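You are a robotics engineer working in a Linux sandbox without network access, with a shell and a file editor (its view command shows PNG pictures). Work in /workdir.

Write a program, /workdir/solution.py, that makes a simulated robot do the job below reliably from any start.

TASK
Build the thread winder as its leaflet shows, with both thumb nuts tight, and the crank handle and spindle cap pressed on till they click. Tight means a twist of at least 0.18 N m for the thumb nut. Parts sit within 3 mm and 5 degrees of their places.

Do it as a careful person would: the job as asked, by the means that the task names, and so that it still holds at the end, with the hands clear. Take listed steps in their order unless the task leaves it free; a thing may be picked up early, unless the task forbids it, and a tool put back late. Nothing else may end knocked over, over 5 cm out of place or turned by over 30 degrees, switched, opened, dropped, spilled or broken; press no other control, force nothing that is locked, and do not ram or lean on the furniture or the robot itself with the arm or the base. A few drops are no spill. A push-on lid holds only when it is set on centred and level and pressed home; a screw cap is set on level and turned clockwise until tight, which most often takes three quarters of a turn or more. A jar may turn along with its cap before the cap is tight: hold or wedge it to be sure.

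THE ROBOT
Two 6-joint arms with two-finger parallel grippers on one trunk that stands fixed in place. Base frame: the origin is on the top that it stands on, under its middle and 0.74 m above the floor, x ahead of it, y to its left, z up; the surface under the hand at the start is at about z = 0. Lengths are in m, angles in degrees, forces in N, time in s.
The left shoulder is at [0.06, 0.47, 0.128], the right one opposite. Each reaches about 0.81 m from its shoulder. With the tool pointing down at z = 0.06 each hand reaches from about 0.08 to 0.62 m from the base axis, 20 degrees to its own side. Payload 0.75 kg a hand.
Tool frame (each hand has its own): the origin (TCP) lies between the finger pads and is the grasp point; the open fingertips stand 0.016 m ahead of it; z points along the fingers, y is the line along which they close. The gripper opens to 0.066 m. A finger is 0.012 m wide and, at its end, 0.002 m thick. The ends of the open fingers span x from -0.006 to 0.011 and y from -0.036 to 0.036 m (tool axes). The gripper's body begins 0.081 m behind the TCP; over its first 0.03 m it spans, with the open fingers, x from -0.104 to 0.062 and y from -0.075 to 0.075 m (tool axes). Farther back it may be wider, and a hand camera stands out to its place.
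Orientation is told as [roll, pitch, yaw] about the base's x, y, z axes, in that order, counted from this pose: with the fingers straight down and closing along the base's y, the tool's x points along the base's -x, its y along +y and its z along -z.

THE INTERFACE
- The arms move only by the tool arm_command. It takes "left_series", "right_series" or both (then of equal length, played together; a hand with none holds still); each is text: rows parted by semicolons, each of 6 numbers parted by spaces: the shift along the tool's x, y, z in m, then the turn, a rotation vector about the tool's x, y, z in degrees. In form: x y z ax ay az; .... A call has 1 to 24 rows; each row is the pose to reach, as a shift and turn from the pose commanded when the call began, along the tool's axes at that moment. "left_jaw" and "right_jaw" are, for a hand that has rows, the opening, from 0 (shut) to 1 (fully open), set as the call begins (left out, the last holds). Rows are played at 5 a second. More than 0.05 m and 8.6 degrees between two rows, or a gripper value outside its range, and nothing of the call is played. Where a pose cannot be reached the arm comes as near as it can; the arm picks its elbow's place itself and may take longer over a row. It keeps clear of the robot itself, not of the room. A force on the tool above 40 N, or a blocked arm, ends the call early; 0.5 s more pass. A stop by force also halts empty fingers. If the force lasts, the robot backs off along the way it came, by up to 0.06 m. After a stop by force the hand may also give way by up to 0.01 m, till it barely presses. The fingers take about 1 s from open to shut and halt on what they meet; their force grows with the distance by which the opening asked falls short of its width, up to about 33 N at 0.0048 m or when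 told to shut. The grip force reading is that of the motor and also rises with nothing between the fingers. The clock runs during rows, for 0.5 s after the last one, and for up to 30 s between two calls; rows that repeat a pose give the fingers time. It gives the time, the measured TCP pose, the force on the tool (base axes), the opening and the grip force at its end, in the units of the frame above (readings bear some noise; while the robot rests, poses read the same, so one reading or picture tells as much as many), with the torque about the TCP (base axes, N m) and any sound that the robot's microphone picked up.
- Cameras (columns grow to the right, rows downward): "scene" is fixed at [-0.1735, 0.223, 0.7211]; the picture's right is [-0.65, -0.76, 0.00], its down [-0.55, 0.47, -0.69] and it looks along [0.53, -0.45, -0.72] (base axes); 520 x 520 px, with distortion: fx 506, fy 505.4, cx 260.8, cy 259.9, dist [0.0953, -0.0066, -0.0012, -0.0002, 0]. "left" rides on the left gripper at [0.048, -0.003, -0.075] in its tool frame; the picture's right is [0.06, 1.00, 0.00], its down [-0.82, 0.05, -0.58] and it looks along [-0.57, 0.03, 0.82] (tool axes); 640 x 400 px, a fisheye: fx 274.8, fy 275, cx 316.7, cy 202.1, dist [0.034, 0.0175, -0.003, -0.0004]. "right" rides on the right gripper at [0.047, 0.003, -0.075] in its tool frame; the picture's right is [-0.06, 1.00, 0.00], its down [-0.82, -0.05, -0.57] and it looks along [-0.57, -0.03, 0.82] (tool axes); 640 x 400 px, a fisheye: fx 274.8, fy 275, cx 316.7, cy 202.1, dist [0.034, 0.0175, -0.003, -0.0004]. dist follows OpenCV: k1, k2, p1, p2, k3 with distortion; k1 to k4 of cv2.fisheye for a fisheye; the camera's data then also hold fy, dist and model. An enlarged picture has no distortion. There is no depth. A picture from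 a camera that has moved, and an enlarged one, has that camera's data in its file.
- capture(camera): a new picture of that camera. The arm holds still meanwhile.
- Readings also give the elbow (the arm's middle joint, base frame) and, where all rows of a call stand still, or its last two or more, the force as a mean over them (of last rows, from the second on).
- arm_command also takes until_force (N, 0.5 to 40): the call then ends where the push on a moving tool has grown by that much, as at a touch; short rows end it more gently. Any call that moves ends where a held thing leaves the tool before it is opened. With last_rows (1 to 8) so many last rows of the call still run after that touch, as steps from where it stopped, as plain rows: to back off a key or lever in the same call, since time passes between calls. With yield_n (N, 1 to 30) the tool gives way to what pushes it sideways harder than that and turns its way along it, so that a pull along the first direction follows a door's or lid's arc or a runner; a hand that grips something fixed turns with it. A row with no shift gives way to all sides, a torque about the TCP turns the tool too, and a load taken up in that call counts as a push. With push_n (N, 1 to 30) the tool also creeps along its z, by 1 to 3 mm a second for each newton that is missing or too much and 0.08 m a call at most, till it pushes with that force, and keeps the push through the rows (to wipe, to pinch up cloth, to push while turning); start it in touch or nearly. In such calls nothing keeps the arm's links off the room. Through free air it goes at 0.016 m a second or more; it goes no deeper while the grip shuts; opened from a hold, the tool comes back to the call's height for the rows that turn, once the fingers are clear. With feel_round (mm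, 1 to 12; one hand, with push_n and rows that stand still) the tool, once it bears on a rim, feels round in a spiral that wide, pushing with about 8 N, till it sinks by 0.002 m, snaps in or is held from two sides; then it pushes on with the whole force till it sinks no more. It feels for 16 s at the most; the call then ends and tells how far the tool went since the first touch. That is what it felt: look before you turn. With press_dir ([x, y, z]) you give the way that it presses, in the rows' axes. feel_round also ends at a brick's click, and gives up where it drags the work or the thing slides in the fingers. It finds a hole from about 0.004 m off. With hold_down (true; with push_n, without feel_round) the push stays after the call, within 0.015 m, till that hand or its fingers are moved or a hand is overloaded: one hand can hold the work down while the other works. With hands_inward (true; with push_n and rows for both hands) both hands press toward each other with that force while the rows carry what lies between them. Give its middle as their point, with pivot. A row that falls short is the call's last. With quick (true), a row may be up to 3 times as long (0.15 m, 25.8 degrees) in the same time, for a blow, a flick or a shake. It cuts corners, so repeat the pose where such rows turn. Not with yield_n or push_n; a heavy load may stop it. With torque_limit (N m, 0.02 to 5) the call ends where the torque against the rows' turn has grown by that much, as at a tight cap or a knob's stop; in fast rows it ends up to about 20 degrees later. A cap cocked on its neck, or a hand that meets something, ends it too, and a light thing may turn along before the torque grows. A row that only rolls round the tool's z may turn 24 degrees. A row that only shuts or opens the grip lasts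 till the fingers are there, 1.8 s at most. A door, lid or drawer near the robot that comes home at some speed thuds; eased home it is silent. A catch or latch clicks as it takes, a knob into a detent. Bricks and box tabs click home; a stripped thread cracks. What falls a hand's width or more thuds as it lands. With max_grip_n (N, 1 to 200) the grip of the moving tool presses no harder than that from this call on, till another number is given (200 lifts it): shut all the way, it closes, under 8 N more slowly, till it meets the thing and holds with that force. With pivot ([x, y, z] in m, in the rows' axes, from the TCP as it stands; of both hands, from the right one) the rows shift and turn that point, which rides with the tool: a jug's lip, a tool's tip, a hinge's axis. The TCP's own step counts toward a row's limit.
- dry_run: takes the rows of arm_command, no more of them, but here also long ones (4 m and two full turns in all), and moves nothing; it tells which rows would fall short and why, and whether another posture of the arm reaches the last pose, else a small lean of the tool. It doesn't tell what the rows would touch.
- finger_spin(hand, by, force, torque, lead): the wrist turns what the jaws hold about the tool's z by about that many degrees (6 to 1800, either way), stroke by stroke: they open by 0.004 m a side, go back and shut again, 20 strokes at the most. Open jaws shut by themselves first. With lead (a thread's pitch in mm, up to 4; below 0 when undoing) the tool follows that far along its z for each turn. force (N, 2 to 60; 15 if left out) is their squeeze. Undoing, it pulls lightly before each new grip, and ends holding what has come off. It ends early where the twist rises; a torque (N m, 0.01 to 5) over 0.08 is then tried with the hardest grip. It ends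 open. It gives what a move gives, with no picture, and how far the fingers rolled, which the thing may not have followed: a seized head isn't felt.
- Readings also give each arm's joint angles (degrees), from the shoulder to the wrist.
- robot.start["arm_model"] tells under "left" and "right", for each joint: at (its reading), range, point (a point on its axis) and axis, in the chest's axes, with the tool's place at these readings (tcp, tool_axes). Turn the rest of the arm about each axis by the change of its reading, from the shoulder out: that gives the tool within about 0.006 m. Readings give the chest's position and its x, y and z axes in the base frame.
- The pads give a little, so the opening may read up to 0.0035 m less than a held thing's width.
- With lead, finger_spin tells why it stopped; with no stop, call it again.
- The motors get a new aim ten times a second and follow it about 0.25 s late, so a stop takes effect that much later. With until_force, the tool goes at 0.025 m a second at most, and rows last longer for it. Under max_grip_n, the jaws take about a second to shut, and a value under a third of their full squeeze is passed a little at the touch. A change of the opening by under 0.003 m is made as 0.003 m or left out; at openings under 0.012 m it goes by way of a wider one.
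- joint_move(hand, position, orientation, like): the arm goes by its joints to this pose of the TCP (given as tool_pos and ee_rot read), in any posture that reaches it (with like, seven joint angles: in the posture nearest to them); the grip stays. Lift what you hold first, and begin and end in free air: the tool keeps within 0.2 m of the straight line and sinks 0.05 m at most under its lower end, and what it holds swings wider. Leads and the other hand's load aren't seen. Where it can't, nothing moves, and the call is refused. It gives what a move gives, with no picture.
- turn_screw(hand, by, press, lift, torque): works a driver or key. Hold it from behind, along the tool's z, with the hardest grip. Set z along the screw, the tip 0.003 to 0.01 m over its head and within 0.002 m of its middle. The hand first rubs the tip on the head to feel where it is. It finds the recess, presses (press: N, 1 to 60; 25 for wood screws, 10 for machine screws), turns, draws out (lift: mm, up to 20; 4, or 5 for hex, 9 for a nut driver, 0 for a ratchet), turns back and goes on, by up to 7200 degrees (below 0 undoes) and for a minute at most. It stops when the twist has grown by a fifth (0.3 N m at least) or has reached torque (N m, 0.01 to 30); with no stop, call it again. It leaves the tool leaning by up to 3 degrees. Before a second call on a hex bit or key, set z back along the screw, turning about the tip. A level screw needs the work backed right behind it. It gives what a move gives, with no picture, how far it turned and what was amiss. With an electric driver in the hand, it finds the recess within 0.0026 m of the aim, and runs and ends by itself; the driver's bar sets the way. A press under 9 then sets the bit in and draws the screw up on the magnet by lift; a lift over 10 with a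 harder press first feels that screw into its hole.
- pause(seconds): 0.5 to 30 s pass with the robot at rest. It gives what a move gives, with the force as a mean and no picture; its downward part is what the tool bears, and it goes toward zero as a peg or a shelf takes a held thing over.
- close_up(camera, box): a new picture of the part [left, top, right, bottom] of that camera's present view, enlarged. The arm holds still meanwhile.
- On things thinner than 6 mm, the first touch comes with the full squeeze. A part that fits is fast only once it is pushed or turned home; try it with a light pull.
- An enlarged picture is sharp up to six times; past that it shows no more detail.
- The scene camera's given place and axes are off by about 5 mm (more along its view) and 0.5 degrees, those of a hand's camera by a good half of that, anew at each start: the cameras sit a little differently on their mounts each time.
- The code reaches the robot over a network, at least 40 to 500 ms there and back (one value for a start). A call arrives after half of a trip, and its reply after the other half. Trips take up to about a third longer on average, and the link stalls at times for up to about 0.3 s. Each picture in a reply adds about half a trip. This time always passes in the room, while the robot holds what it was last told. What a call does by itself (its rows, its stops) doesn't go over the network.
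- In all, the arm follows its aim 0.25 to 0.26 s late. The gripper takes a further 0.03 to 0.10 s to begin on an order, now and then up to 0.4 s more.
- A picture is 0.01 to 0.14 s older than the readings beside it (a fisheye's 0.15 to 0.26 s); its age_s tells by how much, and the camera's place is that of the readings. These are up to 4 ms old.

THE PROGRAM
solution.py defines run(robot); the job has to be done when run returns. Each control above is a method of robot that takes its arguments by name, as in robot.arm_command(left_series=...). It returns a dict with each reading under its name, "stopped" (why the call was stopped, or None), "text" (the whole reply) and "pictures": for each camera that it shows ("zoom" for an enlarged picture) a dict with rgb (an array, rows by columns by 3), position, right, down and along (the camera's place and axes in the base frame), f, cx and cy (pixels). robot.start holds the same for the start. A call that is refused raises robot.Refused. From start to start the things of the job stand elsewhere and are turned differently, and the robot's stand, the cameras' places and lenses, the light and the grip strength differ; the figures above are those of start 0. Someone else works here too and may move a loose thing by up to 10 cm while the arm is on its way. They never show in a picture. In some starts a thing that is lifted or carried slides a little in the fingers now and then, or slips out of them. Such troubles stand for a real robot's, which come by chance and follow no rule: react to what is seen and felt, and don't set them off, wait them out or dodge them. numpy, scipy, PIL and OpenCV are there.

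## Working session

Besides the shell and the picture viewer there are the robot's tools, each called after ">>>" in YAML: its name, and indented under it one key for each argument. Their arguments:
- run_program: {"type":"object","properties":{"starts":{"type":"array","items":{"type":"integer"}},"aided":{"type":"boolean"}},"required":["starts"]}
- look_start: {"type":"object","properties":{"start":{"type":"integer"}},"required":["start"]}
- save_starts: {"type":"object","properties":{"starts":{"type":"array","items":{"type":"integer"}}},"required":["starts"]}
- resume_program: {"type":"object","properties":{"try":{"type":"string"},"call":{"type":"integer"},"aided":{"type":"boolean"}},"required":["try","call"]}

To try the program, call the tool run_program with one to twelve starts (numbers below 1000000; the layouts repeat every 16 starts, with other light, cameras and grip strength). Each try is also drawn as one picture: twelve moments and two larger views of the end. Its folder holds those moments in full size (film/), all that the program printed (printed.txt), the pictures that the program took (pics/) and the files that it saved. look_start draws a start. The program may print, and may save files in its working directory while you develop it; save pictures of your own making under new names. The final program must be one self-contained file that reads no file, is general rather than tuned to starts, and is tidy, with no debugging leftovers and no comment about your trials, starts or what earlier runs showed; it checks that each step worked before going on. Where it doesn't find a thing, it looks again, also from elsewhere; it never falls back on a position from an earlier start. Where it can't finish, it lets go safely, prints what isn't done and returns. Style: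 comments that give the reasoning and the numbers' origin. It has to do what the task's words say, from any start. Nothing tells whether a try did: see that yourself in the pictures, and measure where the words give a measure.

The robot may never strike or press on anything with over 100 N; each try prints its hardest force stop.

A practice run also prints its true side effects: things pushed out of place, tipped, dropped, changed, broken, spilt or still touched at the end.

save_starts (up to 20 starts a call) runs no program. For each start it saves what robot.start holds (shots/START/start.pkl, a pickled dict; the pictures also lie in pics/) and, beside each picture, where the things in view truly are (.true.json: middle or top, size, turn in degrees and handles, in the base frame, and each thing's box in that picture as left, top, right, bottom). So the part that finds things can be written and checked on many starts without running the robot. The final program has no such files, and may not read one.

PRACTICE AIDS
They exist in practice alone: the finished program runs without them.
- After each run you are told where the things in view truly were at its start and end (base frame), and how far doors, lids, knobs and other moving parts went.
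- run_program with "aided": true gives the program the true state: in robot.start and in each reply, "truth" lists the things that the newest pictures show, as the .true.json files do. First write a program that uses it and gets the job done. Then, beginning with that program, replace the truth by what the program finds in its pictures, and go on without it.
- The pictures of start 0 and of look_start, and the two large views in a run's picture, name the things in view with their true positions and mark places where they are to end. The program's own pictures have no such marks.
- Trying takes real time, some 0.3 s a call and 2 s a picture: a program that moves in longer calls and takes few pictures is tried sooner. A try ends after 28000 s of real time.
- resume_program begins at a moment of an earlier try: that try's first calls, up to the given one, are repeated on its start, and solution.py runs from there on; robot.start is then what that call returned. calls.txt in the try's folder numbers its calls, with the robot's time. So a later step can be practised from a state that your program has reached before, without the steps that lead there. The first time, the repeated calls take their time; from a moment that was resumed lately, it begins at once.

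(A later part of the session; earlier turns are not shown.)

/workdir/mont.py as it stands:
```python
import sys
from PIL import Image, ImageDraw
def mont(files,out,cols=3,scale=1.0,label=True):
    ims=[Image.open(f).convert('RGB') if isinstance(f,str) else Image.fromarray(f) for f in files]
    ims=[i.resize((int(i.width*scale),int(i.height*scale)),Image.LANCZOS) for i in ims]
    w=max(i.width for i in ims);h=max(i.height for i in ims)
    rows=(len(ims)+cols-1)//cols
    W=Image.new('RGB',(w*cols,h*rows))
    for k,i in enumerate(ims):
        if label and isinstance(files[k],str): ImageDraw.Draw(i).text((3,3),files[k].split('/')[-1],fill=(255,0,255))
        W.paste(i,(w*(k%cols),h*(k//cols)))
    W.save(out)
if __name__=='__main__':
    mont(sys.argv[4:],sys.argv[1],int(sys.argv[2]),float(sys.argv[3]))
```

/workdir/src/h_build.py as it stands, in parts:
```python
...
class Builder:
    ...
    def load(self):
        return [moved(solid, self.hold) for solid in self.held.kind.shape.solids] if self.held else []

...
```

```bash
cd /workdir; sed -n "1240,1274p" runs/046_start99/log.txt | sed 's/  */ /g' | cut -c1-200; sed -n "1303,1340p" runs/046_start99/log.txt | grep -v "play\|route" | sed 's/  */ /g' | cut -c1-200; ls runs/046_start99/fits | tail -22 | tr '\n' ' '; cat dev/common.py; cat dev/r1.py; cat dev/devtools.py
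```

```text
 snap 76 cap
 placed cap [-0.65 -0.22 0.51 0.01 -0.81 0.07]
=== step 11 tension disc call 809 t 1395.1 cpu 95
 choose tension disc score 10.5 grip,pitch,turn,end,src,dst [ 0. -8. 165. 60. 13.32 12.61] at [ 468.85 -253.67 0.19]
 route rise 0 spare 4.2 ends [44.73 33.49]
 play 23 t 1405.2 F [-5.5, -3.4, 0.8] gap 48.1 off [ 0.23 -0.62 0.36 -0.12 0. 0.84] 
 fit tension disc 1 share 0.96 n 102 moved [ 0.26 -0.85 0.51 -0.02 0.12 0. ] sd [0.11 0.1 0.59 0.49 0.48 0. ]
 snap 77 tension disc
 play 3 t 1407.8 F [-2.3, -0.5, -0.3] gap 48.1 off [ 0.13 -0.14 0.1 -0.06 0.04 0.14] 
 play 6 t 1409.7 F [4.3, 2.1, -1.1] gap 48.1 off [-0.11 0.18 -0.23 0.23 -0.13 -0.3 ] 
 play 3 t 1411.0 F [1.0, -0.2, -1.2] gap 48.1 off [ 0.07 0.15 0.19 -0.25 -0.24 0.3 ] 
 settle [1.48 0.87] sag [ 0.03 1.06 0.57 -0.03 -0.1 0.13]
 play 1 t 1412.2 F [-2.9, -1.4, -0.2] gap 28.6 off [0.06 0.08 0.13 0.02 0.14 0.21] 
 gripped 28.6 30.4
 play 4 t 1413.7 F [3.0, 1.7, -1.1] gap 28.6 off [-0.01 0.15 -0.06 -0.08 0.11 -0.19] 
 vantage 37 cost 0.37 (0, -25, 0)
 route rise 75 spare 2.1 ends [20.8 10.67]
 play 16 t 1418.5 F [0.9, -1.1, -0.6] gap 28.6 off [-0.35 -0.53 -0.06 -0.07 -0. -0.33] 
 fit tension disc 1 share 0.83 n 102 moved [-0.73 0.02 -0.22 0.16 1.08 0. ] sd [0.14 0.12 0.3 0.95 0.81 0. ]
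 snap 78 tension disc
 fit base 1 share 0.82 n 295 moved [ 0.13 -0.08 0.63 0.14 -0.32 0.35] sd [0.17 0.3 0.5 0.22 0.2 0.14]
 snap 79 base
 play 5 t 1422.0 F [-0.8, -1.3, 1.0] gap 28.6 off [ 0.1 -1. -0.08 0.15 0.11 0.15] 
 play 4 t 1423.4 F [-3.3, -1.4, -1.6] gap 28.6 off [ 0.08 -0.39 0.07 -0.13 0.27 -0.05] 
 play 3 t 1424.6 F [0.2, 1.4, -1.8] gap 28.6 off [-0.58 -0.37 0.05 0.27 0.09 -0.45] 
 play 3 t 1425.9 F [2.9, -0.8, -2.5] gap 28.6 off [-0.34 -0.07 0.05 0.19 0.1 -0.32] 
 play 3 t 1427.1 F [1.4, 0.1, -3.2] gap 28.6 off [-0.2 -0.04 -0. 0.2 0.1 -0.38] 
 settle [0.95 1.45 1.1 0.53] sag [-0.31 0.38 0.54 0.13 0.14 -0.21]
 play 3 t 1428.3 F [-0.1, 0.1, 2.5] gap 28.6 off [-0.08 -0.12 -0.1 0.16 -0.04 -0.5 ] 
 down 24.5 [ 0.26 0.92 25.33 0.22 0.02 0.32]
 play 3 t 1429.5 F [-4.4, -0.4, 14.5] gap 28.6 off [ 0.35 -0.48 -0.52 -0.27 1.01 0.45] 
 down 20.0 [ 0.47 0.78 24.1 -0.07 -0.33 -0.1 ]
 play 3 t 1430.8 F [1.1, -0.1, -2.0] gap 28.6 off [ 0.24 0.12 -0.09 -0.17 -0.12 0.37] 
 settle [1.13] sag [-0.31 0.38 0.54 0.13 0.14 -0.21]
 play 3 t 1432.0 F [-0.1, -0.3, 8.8] gap 28.6 off [ 0.21 -0.21 -0.21 -0.21 0.24 0.47] 
 fit base 1 share 0.68 n 2012 moved [ 0.78 -1.06 -2.64 -0.03 -0.38 -0.54] sd [0.16 0.1 0.32 0.09 0.09 0.06]
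 snap 80 base
 candidate leaflet 0.94 0.83 n 378 [ 510.18 -205.91 2.44]
 candidate spool 1.00 0.69 n 1033 [ 380.52 -344.34 0.45]
 candidate thread guide 0.74 0.83 n 1226 [ 410.47 -465.62 0.61]
 candidate tension disc 0.92 0.66 n 596 [ 470.74 -405.93 -0.23]
 candidate tension disc 0.63 0.60 n 235 [430.26 204.53 -0.56]
 candidate tension disc 0.53 0.45 n 204 [516.12 242.18 -1.37]
 candidate tension disc 0.51 0.42 n 234 [450.76 231.88 0.21]
 candidate tension disc 0.49 0.32 n 135 [559.32 227.4 -0.04]
 candidate tension disc 0.42 0.55 n 143 [365.82 217.56 0.3 ]
 survey: missing [] [('rest', 402.0, -165.0), ('leaflet', 510.0, -206.0), ('spool', 381.0, -344.0), ('thread guide', 410.0, -466.0), ('tension disc', 471.0, -406.0), ('tension disc', 430.0, 205.0)]
 TROUBLE tension disc the tension disc is out of reach call 874
081_6_base.png 081_7_base.png 081_8_base.png 082_0_base.png 082_1_base.png 082_2_base.png 082_3_base.png 082_4_base.png 082_5_base.png 082_6_base.png 082_7_base.png 082_8_base.png 083_0_tension_disc.png 084_0_base.png 084_1_base.png 084_2_base.png 084_3_base.png 084_4_base.png 084_5_base.png 084_6_base.png 084_7_base.png 084_8_base.png 
def save(b,robot,places,k):
    st=dict(things=[(t.kind.name,t.pose,t.fitted) for t in b.things],hand={k:v for k,v in b.hand.__dict__.items() if k in('sag','aim','aim_known','clicks')},cal={k:v for k,v in b.hand.calibration.__dict__.items() if k!='kinematics'},start=b.start0,n=robot.n,k=k,
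        places=[(b.things.index(p.thing),p.end) if p.thing in b.things else None for p in places])
    st['start']=dict(st['start'],pictures={'right':dict(st['start']['pictures']['right'],rgb=np.zeros((400,640,1),np.uint8))})
    pickle.dump(st,open('state%s.pkl'%k,'wb'))
    log('=== step',k,places[k].kind.name if k<15 else 'end','call',robot.n,'t',b.hand.reply['time_s'],'cpu %.0f'%time.process_time())
def fresh(robot):
    robot=Counter(robot);b=Builder(robot);b.start0=robot.start
    robot.joint_move(hand='left',position=[0.2,0.4,0.28],orientation=[0,0,0])
    b.calibrate();b.survey()
    return robot,b,leaflet_steps(),0
def resumed(robot,path):
    st=pickle.load(open(path,'rb'));now=robot.start;robot=Counter(robot,st['n']);robot.start=st['start'];b=Builder(robot);b.start0=st['start']
    b.hand.take(now);b.hand.__dict__.update(st['hand']);b.hand.calibration.__dict__.update(st['cal'])
    b.things=[Thing(KINDS[n],T,f) for n,T,f in st['things']];places=leaflet_steps()
    for p,x in zip(places,st['places']):
        if x: p.thing,p.end,p.sits=b.things[x[0]],x[1],True
    return robot,b,places,st['k']
def judge(truth,places):
    if not truth: return 'no truth'
    T=true_things(truth);B=[p for k,p in T if k=='base'][0];out=[]
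    for p in places:
        xy=p.xy if p.host=='base' else PINS[p.host][:2]
        z=p.seat+(0 if p.host=='base' else 17.8);c=[inv(B@flat(*xy,z))@q for k,q in T if k==p.kind.name]
        if not c: out.append(p.kind.name+' unseen');continue
        e=min(c,key=lambda e:norm(e[:3,3]));yaw=0 if p.yaw is None or 'gear' in p.kind.name else wrap(yaw_of(e)-p.yaw,p.kind.period)/DEG
        if norm(e[:3,3])>2.6 or abs(e[2,3])>1.5 or abs(yaw)>2.5: out.append('%s %s yaw %.0f'%(p.kind.name,e[:3,3].round(1),yaw))
    return '; '.join(out) or 'all in place'
def dev_run(robot,resume=None,steps=range(15)):
    import traceback
    robot,b,places,k0=resumed(robot,resume) if resume else fresh(robot)
    robot.builder=b
    try:
        for k in [k for k in steps if k>=k0]:
            save(b,robot,places,k);robot.busy=places[k].kind.name
            b.mount(places[k])
        save(b,robot,places,15)
    except Exception: log(traceback.format_exc());print('failed',traceback.format_exc()[-150:])
    try:
        b.travel(posed(*LOOKOUTS[0]),66,150);b.hand.look(None)
        res=judge(robot.truth,[places[k] for k in steps]);log('JUDGE',res);print(res)
    except Exception: log(traceback.format_exc())
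def run(robot): dev_run(robot)
# development helpers that the built development program gets in front
import sys,pickle,time,os
sys.path.insert(0,'/workdir')
import numpy as np, cv2
np.set_printoptions(suppress=True,linewidth=220,precision=2)
_LOG=open('log.txt','a');_N=[0]
def log(*a): print(*a,file=_LOG,flush=True)
def vec(T): return untwist(T)*[1,1,1,1/DEG,1/DEG,1/DEG]
def snap(tag,views,items):
    _N[0]+=1;os.makedirs('fits',exist_ok=True)
    for i,view in enumerate(views):
        img=np.ascontiguousarray(view.rgb.copy())
        for it in items:
            P,uv,n=outline(view,it[0],it[1],it[2] if len(it)>2 else ())
            if len(P)==0: continue
            d,c=nearest_edges(view,uv,n,2)
            for u,dd,cc in zip(uv,d,c):
                cv2.circle(img,tuple(int(v) for v in u*16),12,(0,255,0) if abs(dd)<0.8 and cc>0.25 else (255,0,255),-1,cv2.LINE_AA,4)
        cv2.imwrite('fits/%03d_%d_%s.png'%(_N[0],i,tag.replace(' ','_')),img[...,::-1])
    log('    snap',_N[0],tag)
NAMES={'winder base':'base','large red gear':'red gear','white gear':'white gear','green spindle gear':'green gear','bridge plate':'bridge','spacer sleeve':'sleeve','empty yellow core':'core','thread guide':'thread guide','tension disc':'tension disc','teal thread spool':'spool','thumb nut':'thumb nut','crank handle':'crank','spindle cap':'cap'}
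def true_things(truth):
    out=[]
    for t in truth:
        if t['name'] not in NAMES: continue
        k=NAMES[t['name']];T=flat(t['centre'][0]*1000,t['centre'][1]*1000,t['foot_top_z'][0]*1000,t['yaw']*DEG)
        if k=='white gear': T=T@flat(yaw=11.25*DEG)
        if k=='crank': T=T@flat(18.6)
        out.append((k,T))
    return out
class Counter:
    """wraps the robot to count its calls and to log true moves"""
    def __init__(s,robot,n=0): s.__dict__.update(robot=robot,n=n,start=robot.start,Refused=robot.Refused,last={},busy=None,truth=None)
    def __getattr__(s,name):
        f=getattr(s.robot,name)
        def call(**k):
            r=f(**k);s.n+=1
            if r.get('truth'):
                s.truth=r['truth'];groups={}
                for t in r['truth']: groups.setdefault(NAMES.get(t['name'],t['name']),[]).append(np.array(t['centre'])*1000)
                for k_,cs in groups.items():
                    old=s.last.setdefault(k_,[]);free=list(range(len(old)));new=[]
                    for c in cs:
                        near=[i for i in free if norm(c-old[i])<(1.5 if k_=='base' else 4)]
                        if near: free.remove(near[0])
                        else: new.append(c)
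                    for c in new:
                        if len(old)<(2 if k_ in('sleeve','thumb nut','tension disc') else 1): old.append(c);continue
                        if not free: continue
                        i=min(free,key=lambda i:norm(c-old[i]));free.remove(i)
                        if k_!=s.busy or (abs(c[2]-old[i][2])<1.5 and norm(c-old[i])>8 and not s.builder.held): log('  TRUE MOVE',k_,old[i].round(),'->',c.round(),'call',s.n)
                        old[i]=c
            return r
        return call
def extra(reply): return [l for l in reply['text'].split('\n') if not l.startswith(('time_s','left_','right_','chest','right joints allow','truth','stops so far'))]
def slidelog(b):
    t=b.hand.robot.truth
    if not t or not b.held: return
    c=apply(b.hand.pose@b.hold,(0,0,b.held.kind.height/2));T=[x for x in t if NAMES.get(x['name'])==b.held.kind.name]
    if not T: return
    x=min(T,key=lambda x:norm(np.array(x['centre'])*1000-c));d=x['centre'][2]*1000-b.hand.pose[2,3]
    key=(id(b.grasp),);old=b.__dict__.get('_sl')
    if old and old[0]==key and abs(d-old[1])>2.5: log('  SLIDE',b.held.kind.name,'%.1f'%(d-old[1]),'true',x['centre'],x.get('foot_top_z'),'in',sys._getframe(2).f_code.co_name,'call',b.hand.robot.n,'gap',b.hand.gap)
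    b._sl=(key,d,b.grasp)
```

```bash
cd /workdir; python3 -c "
import pickle,glob
s=pickle.load(open(glob.glob('shots/*/start.pkl')[0],'rb'))
print(s['arm_model']['right']['range'])"; sed -n 150,158p runs/046_start102/calls.txt | cut -c1-300
```

```text
[[-175.0, 175.0], [-104.0, 70.0], [0.0, 0.0], [2.0, 178.0], [-175.0, 175.0], [-105.0, 126.0], [-175.0, 175.0]]
150 280.0 s pause
151 283.9 s arm_command
152 287.7 s arm_command
153 288.1 s close_up
154 289.7 s pause
155 291.2 s arm_command
156 292.6 s arm_command
157 293.9 s arm_command
158 295.1 s arm_command
```

```bash
cd /workdir; ls runs/046_start99/fits | grep -E "^07[789]|^08[0-3]_0"; ls runs/046_start99/pics | sed -n '/^08[0-9][0-9]\|^8[0-9][0-9]/p' | head -40 | tr '\n' ' '; python3 mont.py /tmp/a.png 3 0.9 runs/046_start99/fits/078_0* runs/046_start99/fits/079_0* runs/046_start99/fits/079_1* runs/046_start99/fits/080_0* runs/046_start99/fits/080_3* runs/046_start99/fits/080_6*
```

```text
077_0_tension_disc.png
078_0_tension_disc.png
079_0_base.png
079_1_base.png
080_0_base.png
081_0_base.png
082_0_base.png
083_0_tension_disc.png
800_right.json 800_right.png 801_zoom.json 801_zoom.png 814_zoom.json 814_zoom.png 818_right.json 818_right.png 819_zoom.json 819_zoom.png 821_right.json 821_right.png 822_zoom.json 822_zoom.png 831_right.json 831_right.png 832_zoom.json 832_zoom.png 837_zoom.json 837_zoom.png 845_right.json 845_right.png 846_zoom.json 846_zoom.png 856_zoom.json 856_zoom.png 860_right.json 860_right.png 861_zoom.json 861_zoom.png 869_right.json 869_right.png 870_zoom.json 870_zoom.png 875_zoom.json 875_zoom.png 883_right.json 883_right.png 884_zoom.json 884_zoom.png 
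```

View /tmp/a.png

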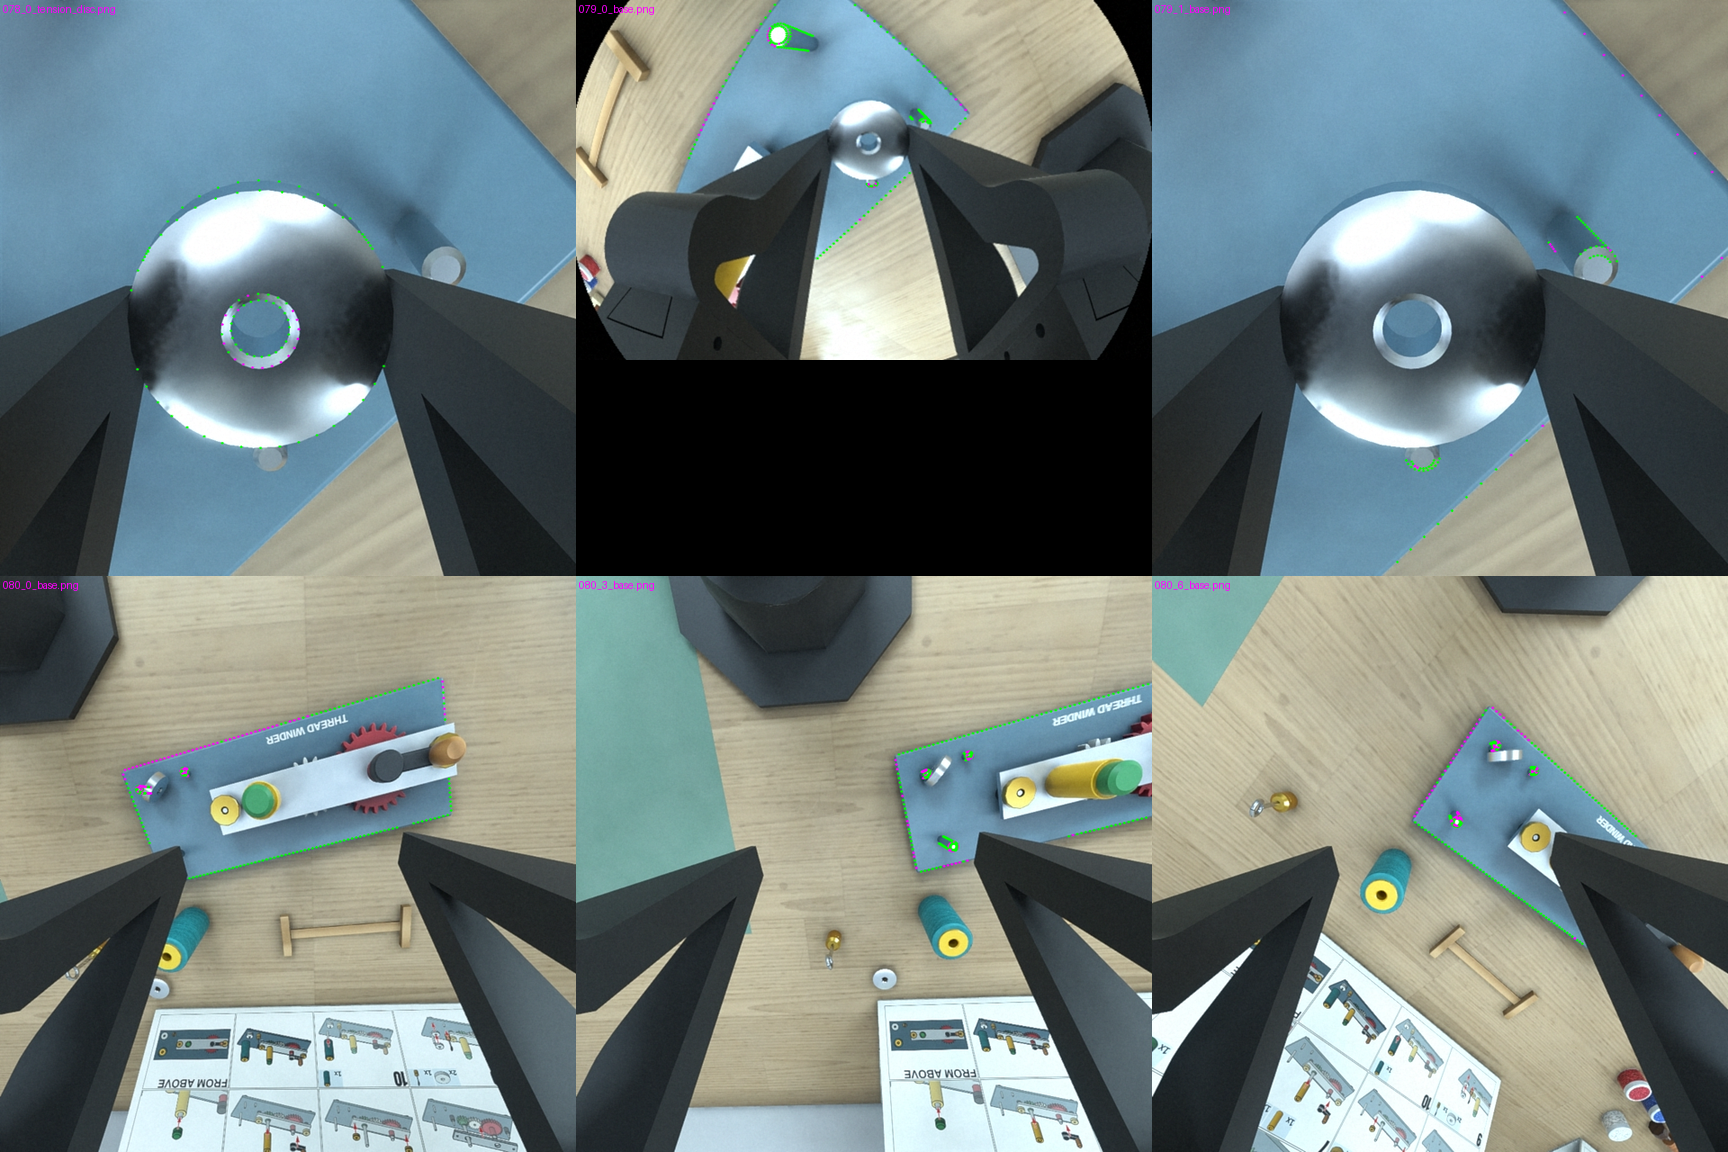

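```bash
cd /workdir; for s in 104 105 108; do echo == $s; grep -E "TROUBLE|SLIDE" runs/046_start$s/log.txt | sed 's/  */ /g' | cut -c1-170; done; cat dev/load.py; cat dev/stats.py; python3 dev/stats.py 044 045 046
```

```text
== 104
 TROUBLE white gear the white gear is not where it should be call 111
 SLIDE tension disc -4.5 true [0.266, -0.352, 0.059] [0.054, 0.064] in travel call 832 gap 28.6
 SLIDE thread guide -19.9 true [0.349, -0.417, 0.036] [0.0, 0.073] in pick call 908 gap 8.8
 TROUBLE thread guide the thread guide slipped out of the fingers call 908
 SLIDE thread guide -3.2 true [0.26, -0.358, 0.097] [0.061, 0.133] in travel call 949 gap 17.0
== 105
 SLIDE bridge -71.0 true [0.37, -0.184, 0.014] [0.01, 0.018] in travel call 228 gap 0.0
 TROUBLE bridge the bridge slipped out of the fingers call 228
 SLIDE thumb nut -17.0 true [0.438, -0.139, 0.007] [0.0, 0.013] in pick call 304 gap 0.0
 TROUBLE thumb nut the thumb nut slipped out of the fingers call 304
 SLIDE thumb nut -3.7 true [0.221, -0.272, 0.094] [0.087, 0.101] in travel call 515 gap 25.1
 SLIDE tension disc -4.0 true [0.222, -0.354, 0.059] [0.053, 0.064] in travel call 842 gap 28.5
 SLIDE tension disc -2.7 true [0.228, -0.341, 0.061] [0.056, 0.066] in travel call 875 gap 28.9
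 SLIDE spool -20.6 true [0.396, -0.392, 0.046] [0.0, 0.092] in pick call 936 gap 35.7
== 108
 SLIDE green gear -3.3 true [0.268, -0.246, 0.098] [0.048, 0.147] in travel call 85 gap 11.0
 SLIDE thread guide -90.8 true [0.409, -0.42, 0.036] [0.0, 0.072] in travel call 867 gap 0.0
 TROUBLE thread guide the thread guide slipped out of the fingers call 867
# dev helper: executes the source parts into the caller's namespace
import glob,pickle,sys,time,json
sys.path.insert(0,'/workdir')
for _f in sorted(glob.glob('/workdir/src/[a-z]_*.py')): exec(compile(open(_f).read(),_f,'exec'))
from mont import mont
def log(*a): print(*a)
def snap(*a): pass
np.set_printoptions(suppress=True,linewidth=200,precision=2)
def draw(view,items,scale=1):
    img=cv2.resize(view.rgb,None,fx=scale,fy=scale,interpolation=cv2.INTER_CUBIC)
    for it in items:
        P,uv,n=outline(view,it[0],it[1],it[2] if len(it)>2 else ())
        if len(P)==0: continue
        d,c=nearest_edges(view,uv,n,2)
        for u,dd,cc in zip(uv,d,c):
            cv2.circle(img,tuple(int(v) for v in ((u+0.5)*scale-0.5)*16),12,(0,255,0) if abs(dd)<0.8 and cc>0.25 else (255,0,255),-1,cv2.LINE_AA,4)
    return img
NAMES={'winder base':'base','large red gear':'red gear','white gear':'white gear','green spindle gear':'green gear','bridge plate':'bridge','spacer sleeve':'sleeve','empty yellow core':'core','thread guide':'thread guide','tension disc':'tension disc','teal thread spool':'spool','thumb nut':'thumb nut','crank handle':'crank','spindle cap':'cap'}
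def true_things(truth):
    out=[]
    for t in truth:
        if t['name'] not in NAMES: continue
        k=NAMES[t['name']];T=flat(t['centre'][0]*1000,t['centre'][1]*1000,t['foot_top_z'][0]*1000,t['yaw']*DEG)
        if k=='crank': T=T@flat(18.6)
        out.append((k,T))
    return out
def vec(T): return untwist(T)*[1,1,1,1/DEG,1/DEG,1/DEG]
def scatter(x,y,c=None,title='',size=(520,400),rad=2):
    x,y=np.asarray(x,float),np.asarray(y,float);c=np.zeros(len(x)) if c is None else np.asarray(c,float)
    W,H=size;img=np.full((H,W,3),255,np.uint8)
    def ticks(a,b):
        s=10**np.floor(np.log10((b-a+1e-9)/4));s*=[k for k in (1,2,5,10) if (b-a)/(s*k)<9][0];return np.arange(np.ceil(a/s)*s,b+1e-9,s)
    X=lambda v:int(45+(v-x.min())/(np.ptp(x)+1e-9)*(W-60));Y=lambda v:int(H-25-(v-y.min())/(np.ptp(y)+1e-9)*(H-50))
    for t in ticks(x.min(),x.max()): cv2.line(img,(X(t),20),(X(t),H-20),(225,225,225));cv2.putText(img,'%g'%round(t,4),(X(t)-10,H-6),0,0.38,(0,0,0))
    for t in ticks(y.min(),y.max()): cv2.line(img,(40,Y(t)),(W,Y(t)),(225,225,225));cv2.putText(img,'%g'%round(t,4),(2,Y(t)+4),0,0.38,(0,0,0))
    col=cv2.applyColorMap(np.uint8(255*(c-c.min())/(np.ptp(c)+1e-9))[:,None],cv2.COLORMAP_JET)[:,0,::-1]
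    for a,b,k in zip(x,y,col): cv2.circle(img,(X(a),Y(b)),rad,tuple(int(v) for v in k),-1,cv2.LINE_AA)
    cv2.putText(img,title+' (blue %.3g..red %.3g)'%(c.min(),c.max()),(45,13),0,0.42,(0,0,0));return img
def cal_view(run,n,st,gap=None):
    """the calibrated view of picture n of a run, and the tool's pose"""
    f=glob.glob(f'{run}/pics/{n:03d}_*.png')[0];j=json.load(open(f[:-4]+'.json'));j['rgb']=cv2.imread(f)[...,::-1].copy();v=View(j)
    K=Kinematics(st['start'],'right');p0=st['start']['pictures']['right'];c=st['cal']
    h=Hand.__new__(Hand);h.kinematics=K;h.clicks=0;h.take(st['start']);m0=inv(K.forward(h.read)[0])@View(p0).pose
    w=glob.glob(f'{run}/pics/*_right.json')
    if j.get('model')!='fisheye':
        # an enlarged picture looks the same way as the camera
        pass
    T=v.pose@inv(m0);dx,dy,_=apply(T,(0,0,-200))-K.points[0];b=np.arctan2(dy,dx)
    q=K.solve(T,np.array([b,0.5,1.1,0,1.6,wrap(b-yaw_of(T@frame(DOWN)))]));tool=K.forward(q+c['offsets'])[0];v.pose=tool@c['mount']
    if gap is not None: v.fingers=[moved(s,tool) for s in finger_shape(gap).solids]
    return v,tool
def pictures_of(run):
    """call number -> (kind, picture number), matched from the end"""
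    calls=[(int(l.split()[0]),l.split()[-1]) for l in open(run+'/calls.txt') if l.split()[-1] in('capture','close_up')]
    files=sorted(int(f.split('/')[-1].split('_')[0]) for f in glob.glob(run+'/pics/*.png') if f.endswith(('_zoom.png','_right.png')))
    return {c:(k,n) for (c,k),n in zip(calls[::-1],files[::-1])}
import glob,re,numpy as np,pickle,sys
np.set_printoptions(suppress=True,precision=2,linewidth=200)
R={};Dn={};F={}
for d in sorted(sum([glob.glob('runs/%s_*'%a) for a in sys.argv[1:]],[])):
    for blk in open(d+'/log.txt').read().split('=== step ')[1:]:
        k=' '.join(blk.split()[:2])
        for x in re.findall(r'placed [a-z ]*\[(.*?)\]',blk)[:1]: R.setdefault(k,[]).append(np.fromstring(x,sep=' '))
        for x in re.findall(r'\n  down \[(.*?)\]',blk): Dn.setdefault(k,[]).append(np.fromstring(x,sep=' '))
        for n,x in re.findall(r'fit ([a-z ]*?) \d share (\S+)',blk): F.setdefault(n,[]).append(float(x))
for k in R:
    r=np.array(R[k]);d=np.array(Dn[k]);print('%-10s placed z %.1f sd %.1f max %.1f | xy max %.1f tilt max %.1f | down n %d z %.1f max %.1f tilt max %.1f'%(k,r[:,2].mean(),r[:,2].std(),r[:,2].max(),np.hypot(*r[:,:2].T).max(),np.hypot(*r[:,3:5].T).max(),len(d),np.median(d[:,2]),d[:,2].max(),np.hypot(*d[:,3:5].T).max()))
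for n in F: print(n,len(F[n]),np.percentile(F[n],[0,2,10,50]))
0 red      placed z 1.1 sd 0.4 max 1.7 | xy max 0.6 tilt max 0.6 | down n 36 z 0.7 max 2.3 tilt max 5.3
1 green    placed z 1.0 sd 0.4 max 2.4 | xy max 1.3 tilt max 0.7 | down n 36 z 0.8 max 1.8 tilt max 4.9
2 white    placed z 0.6 sd 0.3 max 1.4 | xy max 1.3 tilt max 0.7 | down n 35 z 0.3 max 0.8 tilt max 0.5
3 sleeve   placed z 0.7 sd 0.4 max 1.5 | xy max 0.7 tilt max 0.6 | down n 34 z 0.2 max 1.4 tilt max 1.2
4 sleeve   placed z 0.8 sd 0.2 max 1.5 | xy max 0.8 tilt max 0.6 | down n 34 z 0.8 max 1.8 tilt max 4.1
5 bridge   placed z 0.3 sd 0.6 max 1.2 | xy max 1.4 tilt max 0.8 | down n 33 z 0.0 max 2.2 tilt max 0.7
6 thumb    placed z 7.2 sd 0.5 max 8.7 | xy max 0.8 tilt max 0.6 | down n 34 z 6.4 max 7.6 tilt max 6.1
7 thumb    placed z 7.2 sd 0.4 max 8.7 | xy max 0.4 tilt max 0.9 | down n 34 z 7.1 max 8.1 tilt max 0.5
8 core     placed z 0.6 sd 0.5 max 1.5 | xy max 2.2 tilt max 0.8 | down n 34 z 0.7 max 2.3 tilt max 0.6
9 crank    placed z 1.8 sd 1.0 max 6.0 | xy max 2.0 tilt max 6.8 | down n 34 z 1.5 max 4.8 tilt max 7.4
10 cap     placed z 1.8 sd 0.7 max 3.5 | xy max 1.5 tilt max 1.3 | down n 34 z 1.7 max 3.3 tilt max 5.2
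11 tension placed z 0.9 sd 0.4 max 1.7 | xy max 0.6 tilt max 0.9 | down n 33 z 0.5 max 1.1 tilt max 1.4
12 tension placed z 1.3 sd 0.3 max 1.9 | xy max 1.1 tilt max 0.8 | down n 33 z 0.6 max 1.1 tilt max 22.7
13 thread  placed z 2.2 sd 0.5 max 3.9 | xy max 1.4 tilt max 0.8 | down n 33 z 1.5 max 2.1 tilt max 0.7
14 spool   placed z 1.2 sd 1.0 max 3.8 | xy max 1.9 tilt max 1.2 | down n 33 z 1.0 max 2.2 tilt max 1.5
red gear 183 [0.1  0.38 0.76 0.86]
base 1130 [0.55 0.65 0.71 0.81]
green gear 218 [0.35 0.55 0.69 0.83]
white gear 145 [0.1  0.2  0.66 0.79]
sleeve 283 [0.18 0.53 0.75 0.85]
bridge 138 [0.8  0.83 0.86 0.98]
thumb nut 297 [0.13 0.69 0.77 0.85]
core 137 [0.58 0.78 0.84 0.9 ]
crank 186 [0.21 0.44 0.72 0.86]
cap 172 [0.5  0.78 0.84 0.89]
tension disc 272 [0.29 0.68 0.78 0.88]
thread guide 140 [0.61 0.65 0.71 0.77]
spool 136 [0.28 0.51 0.61 0.7 ]
```

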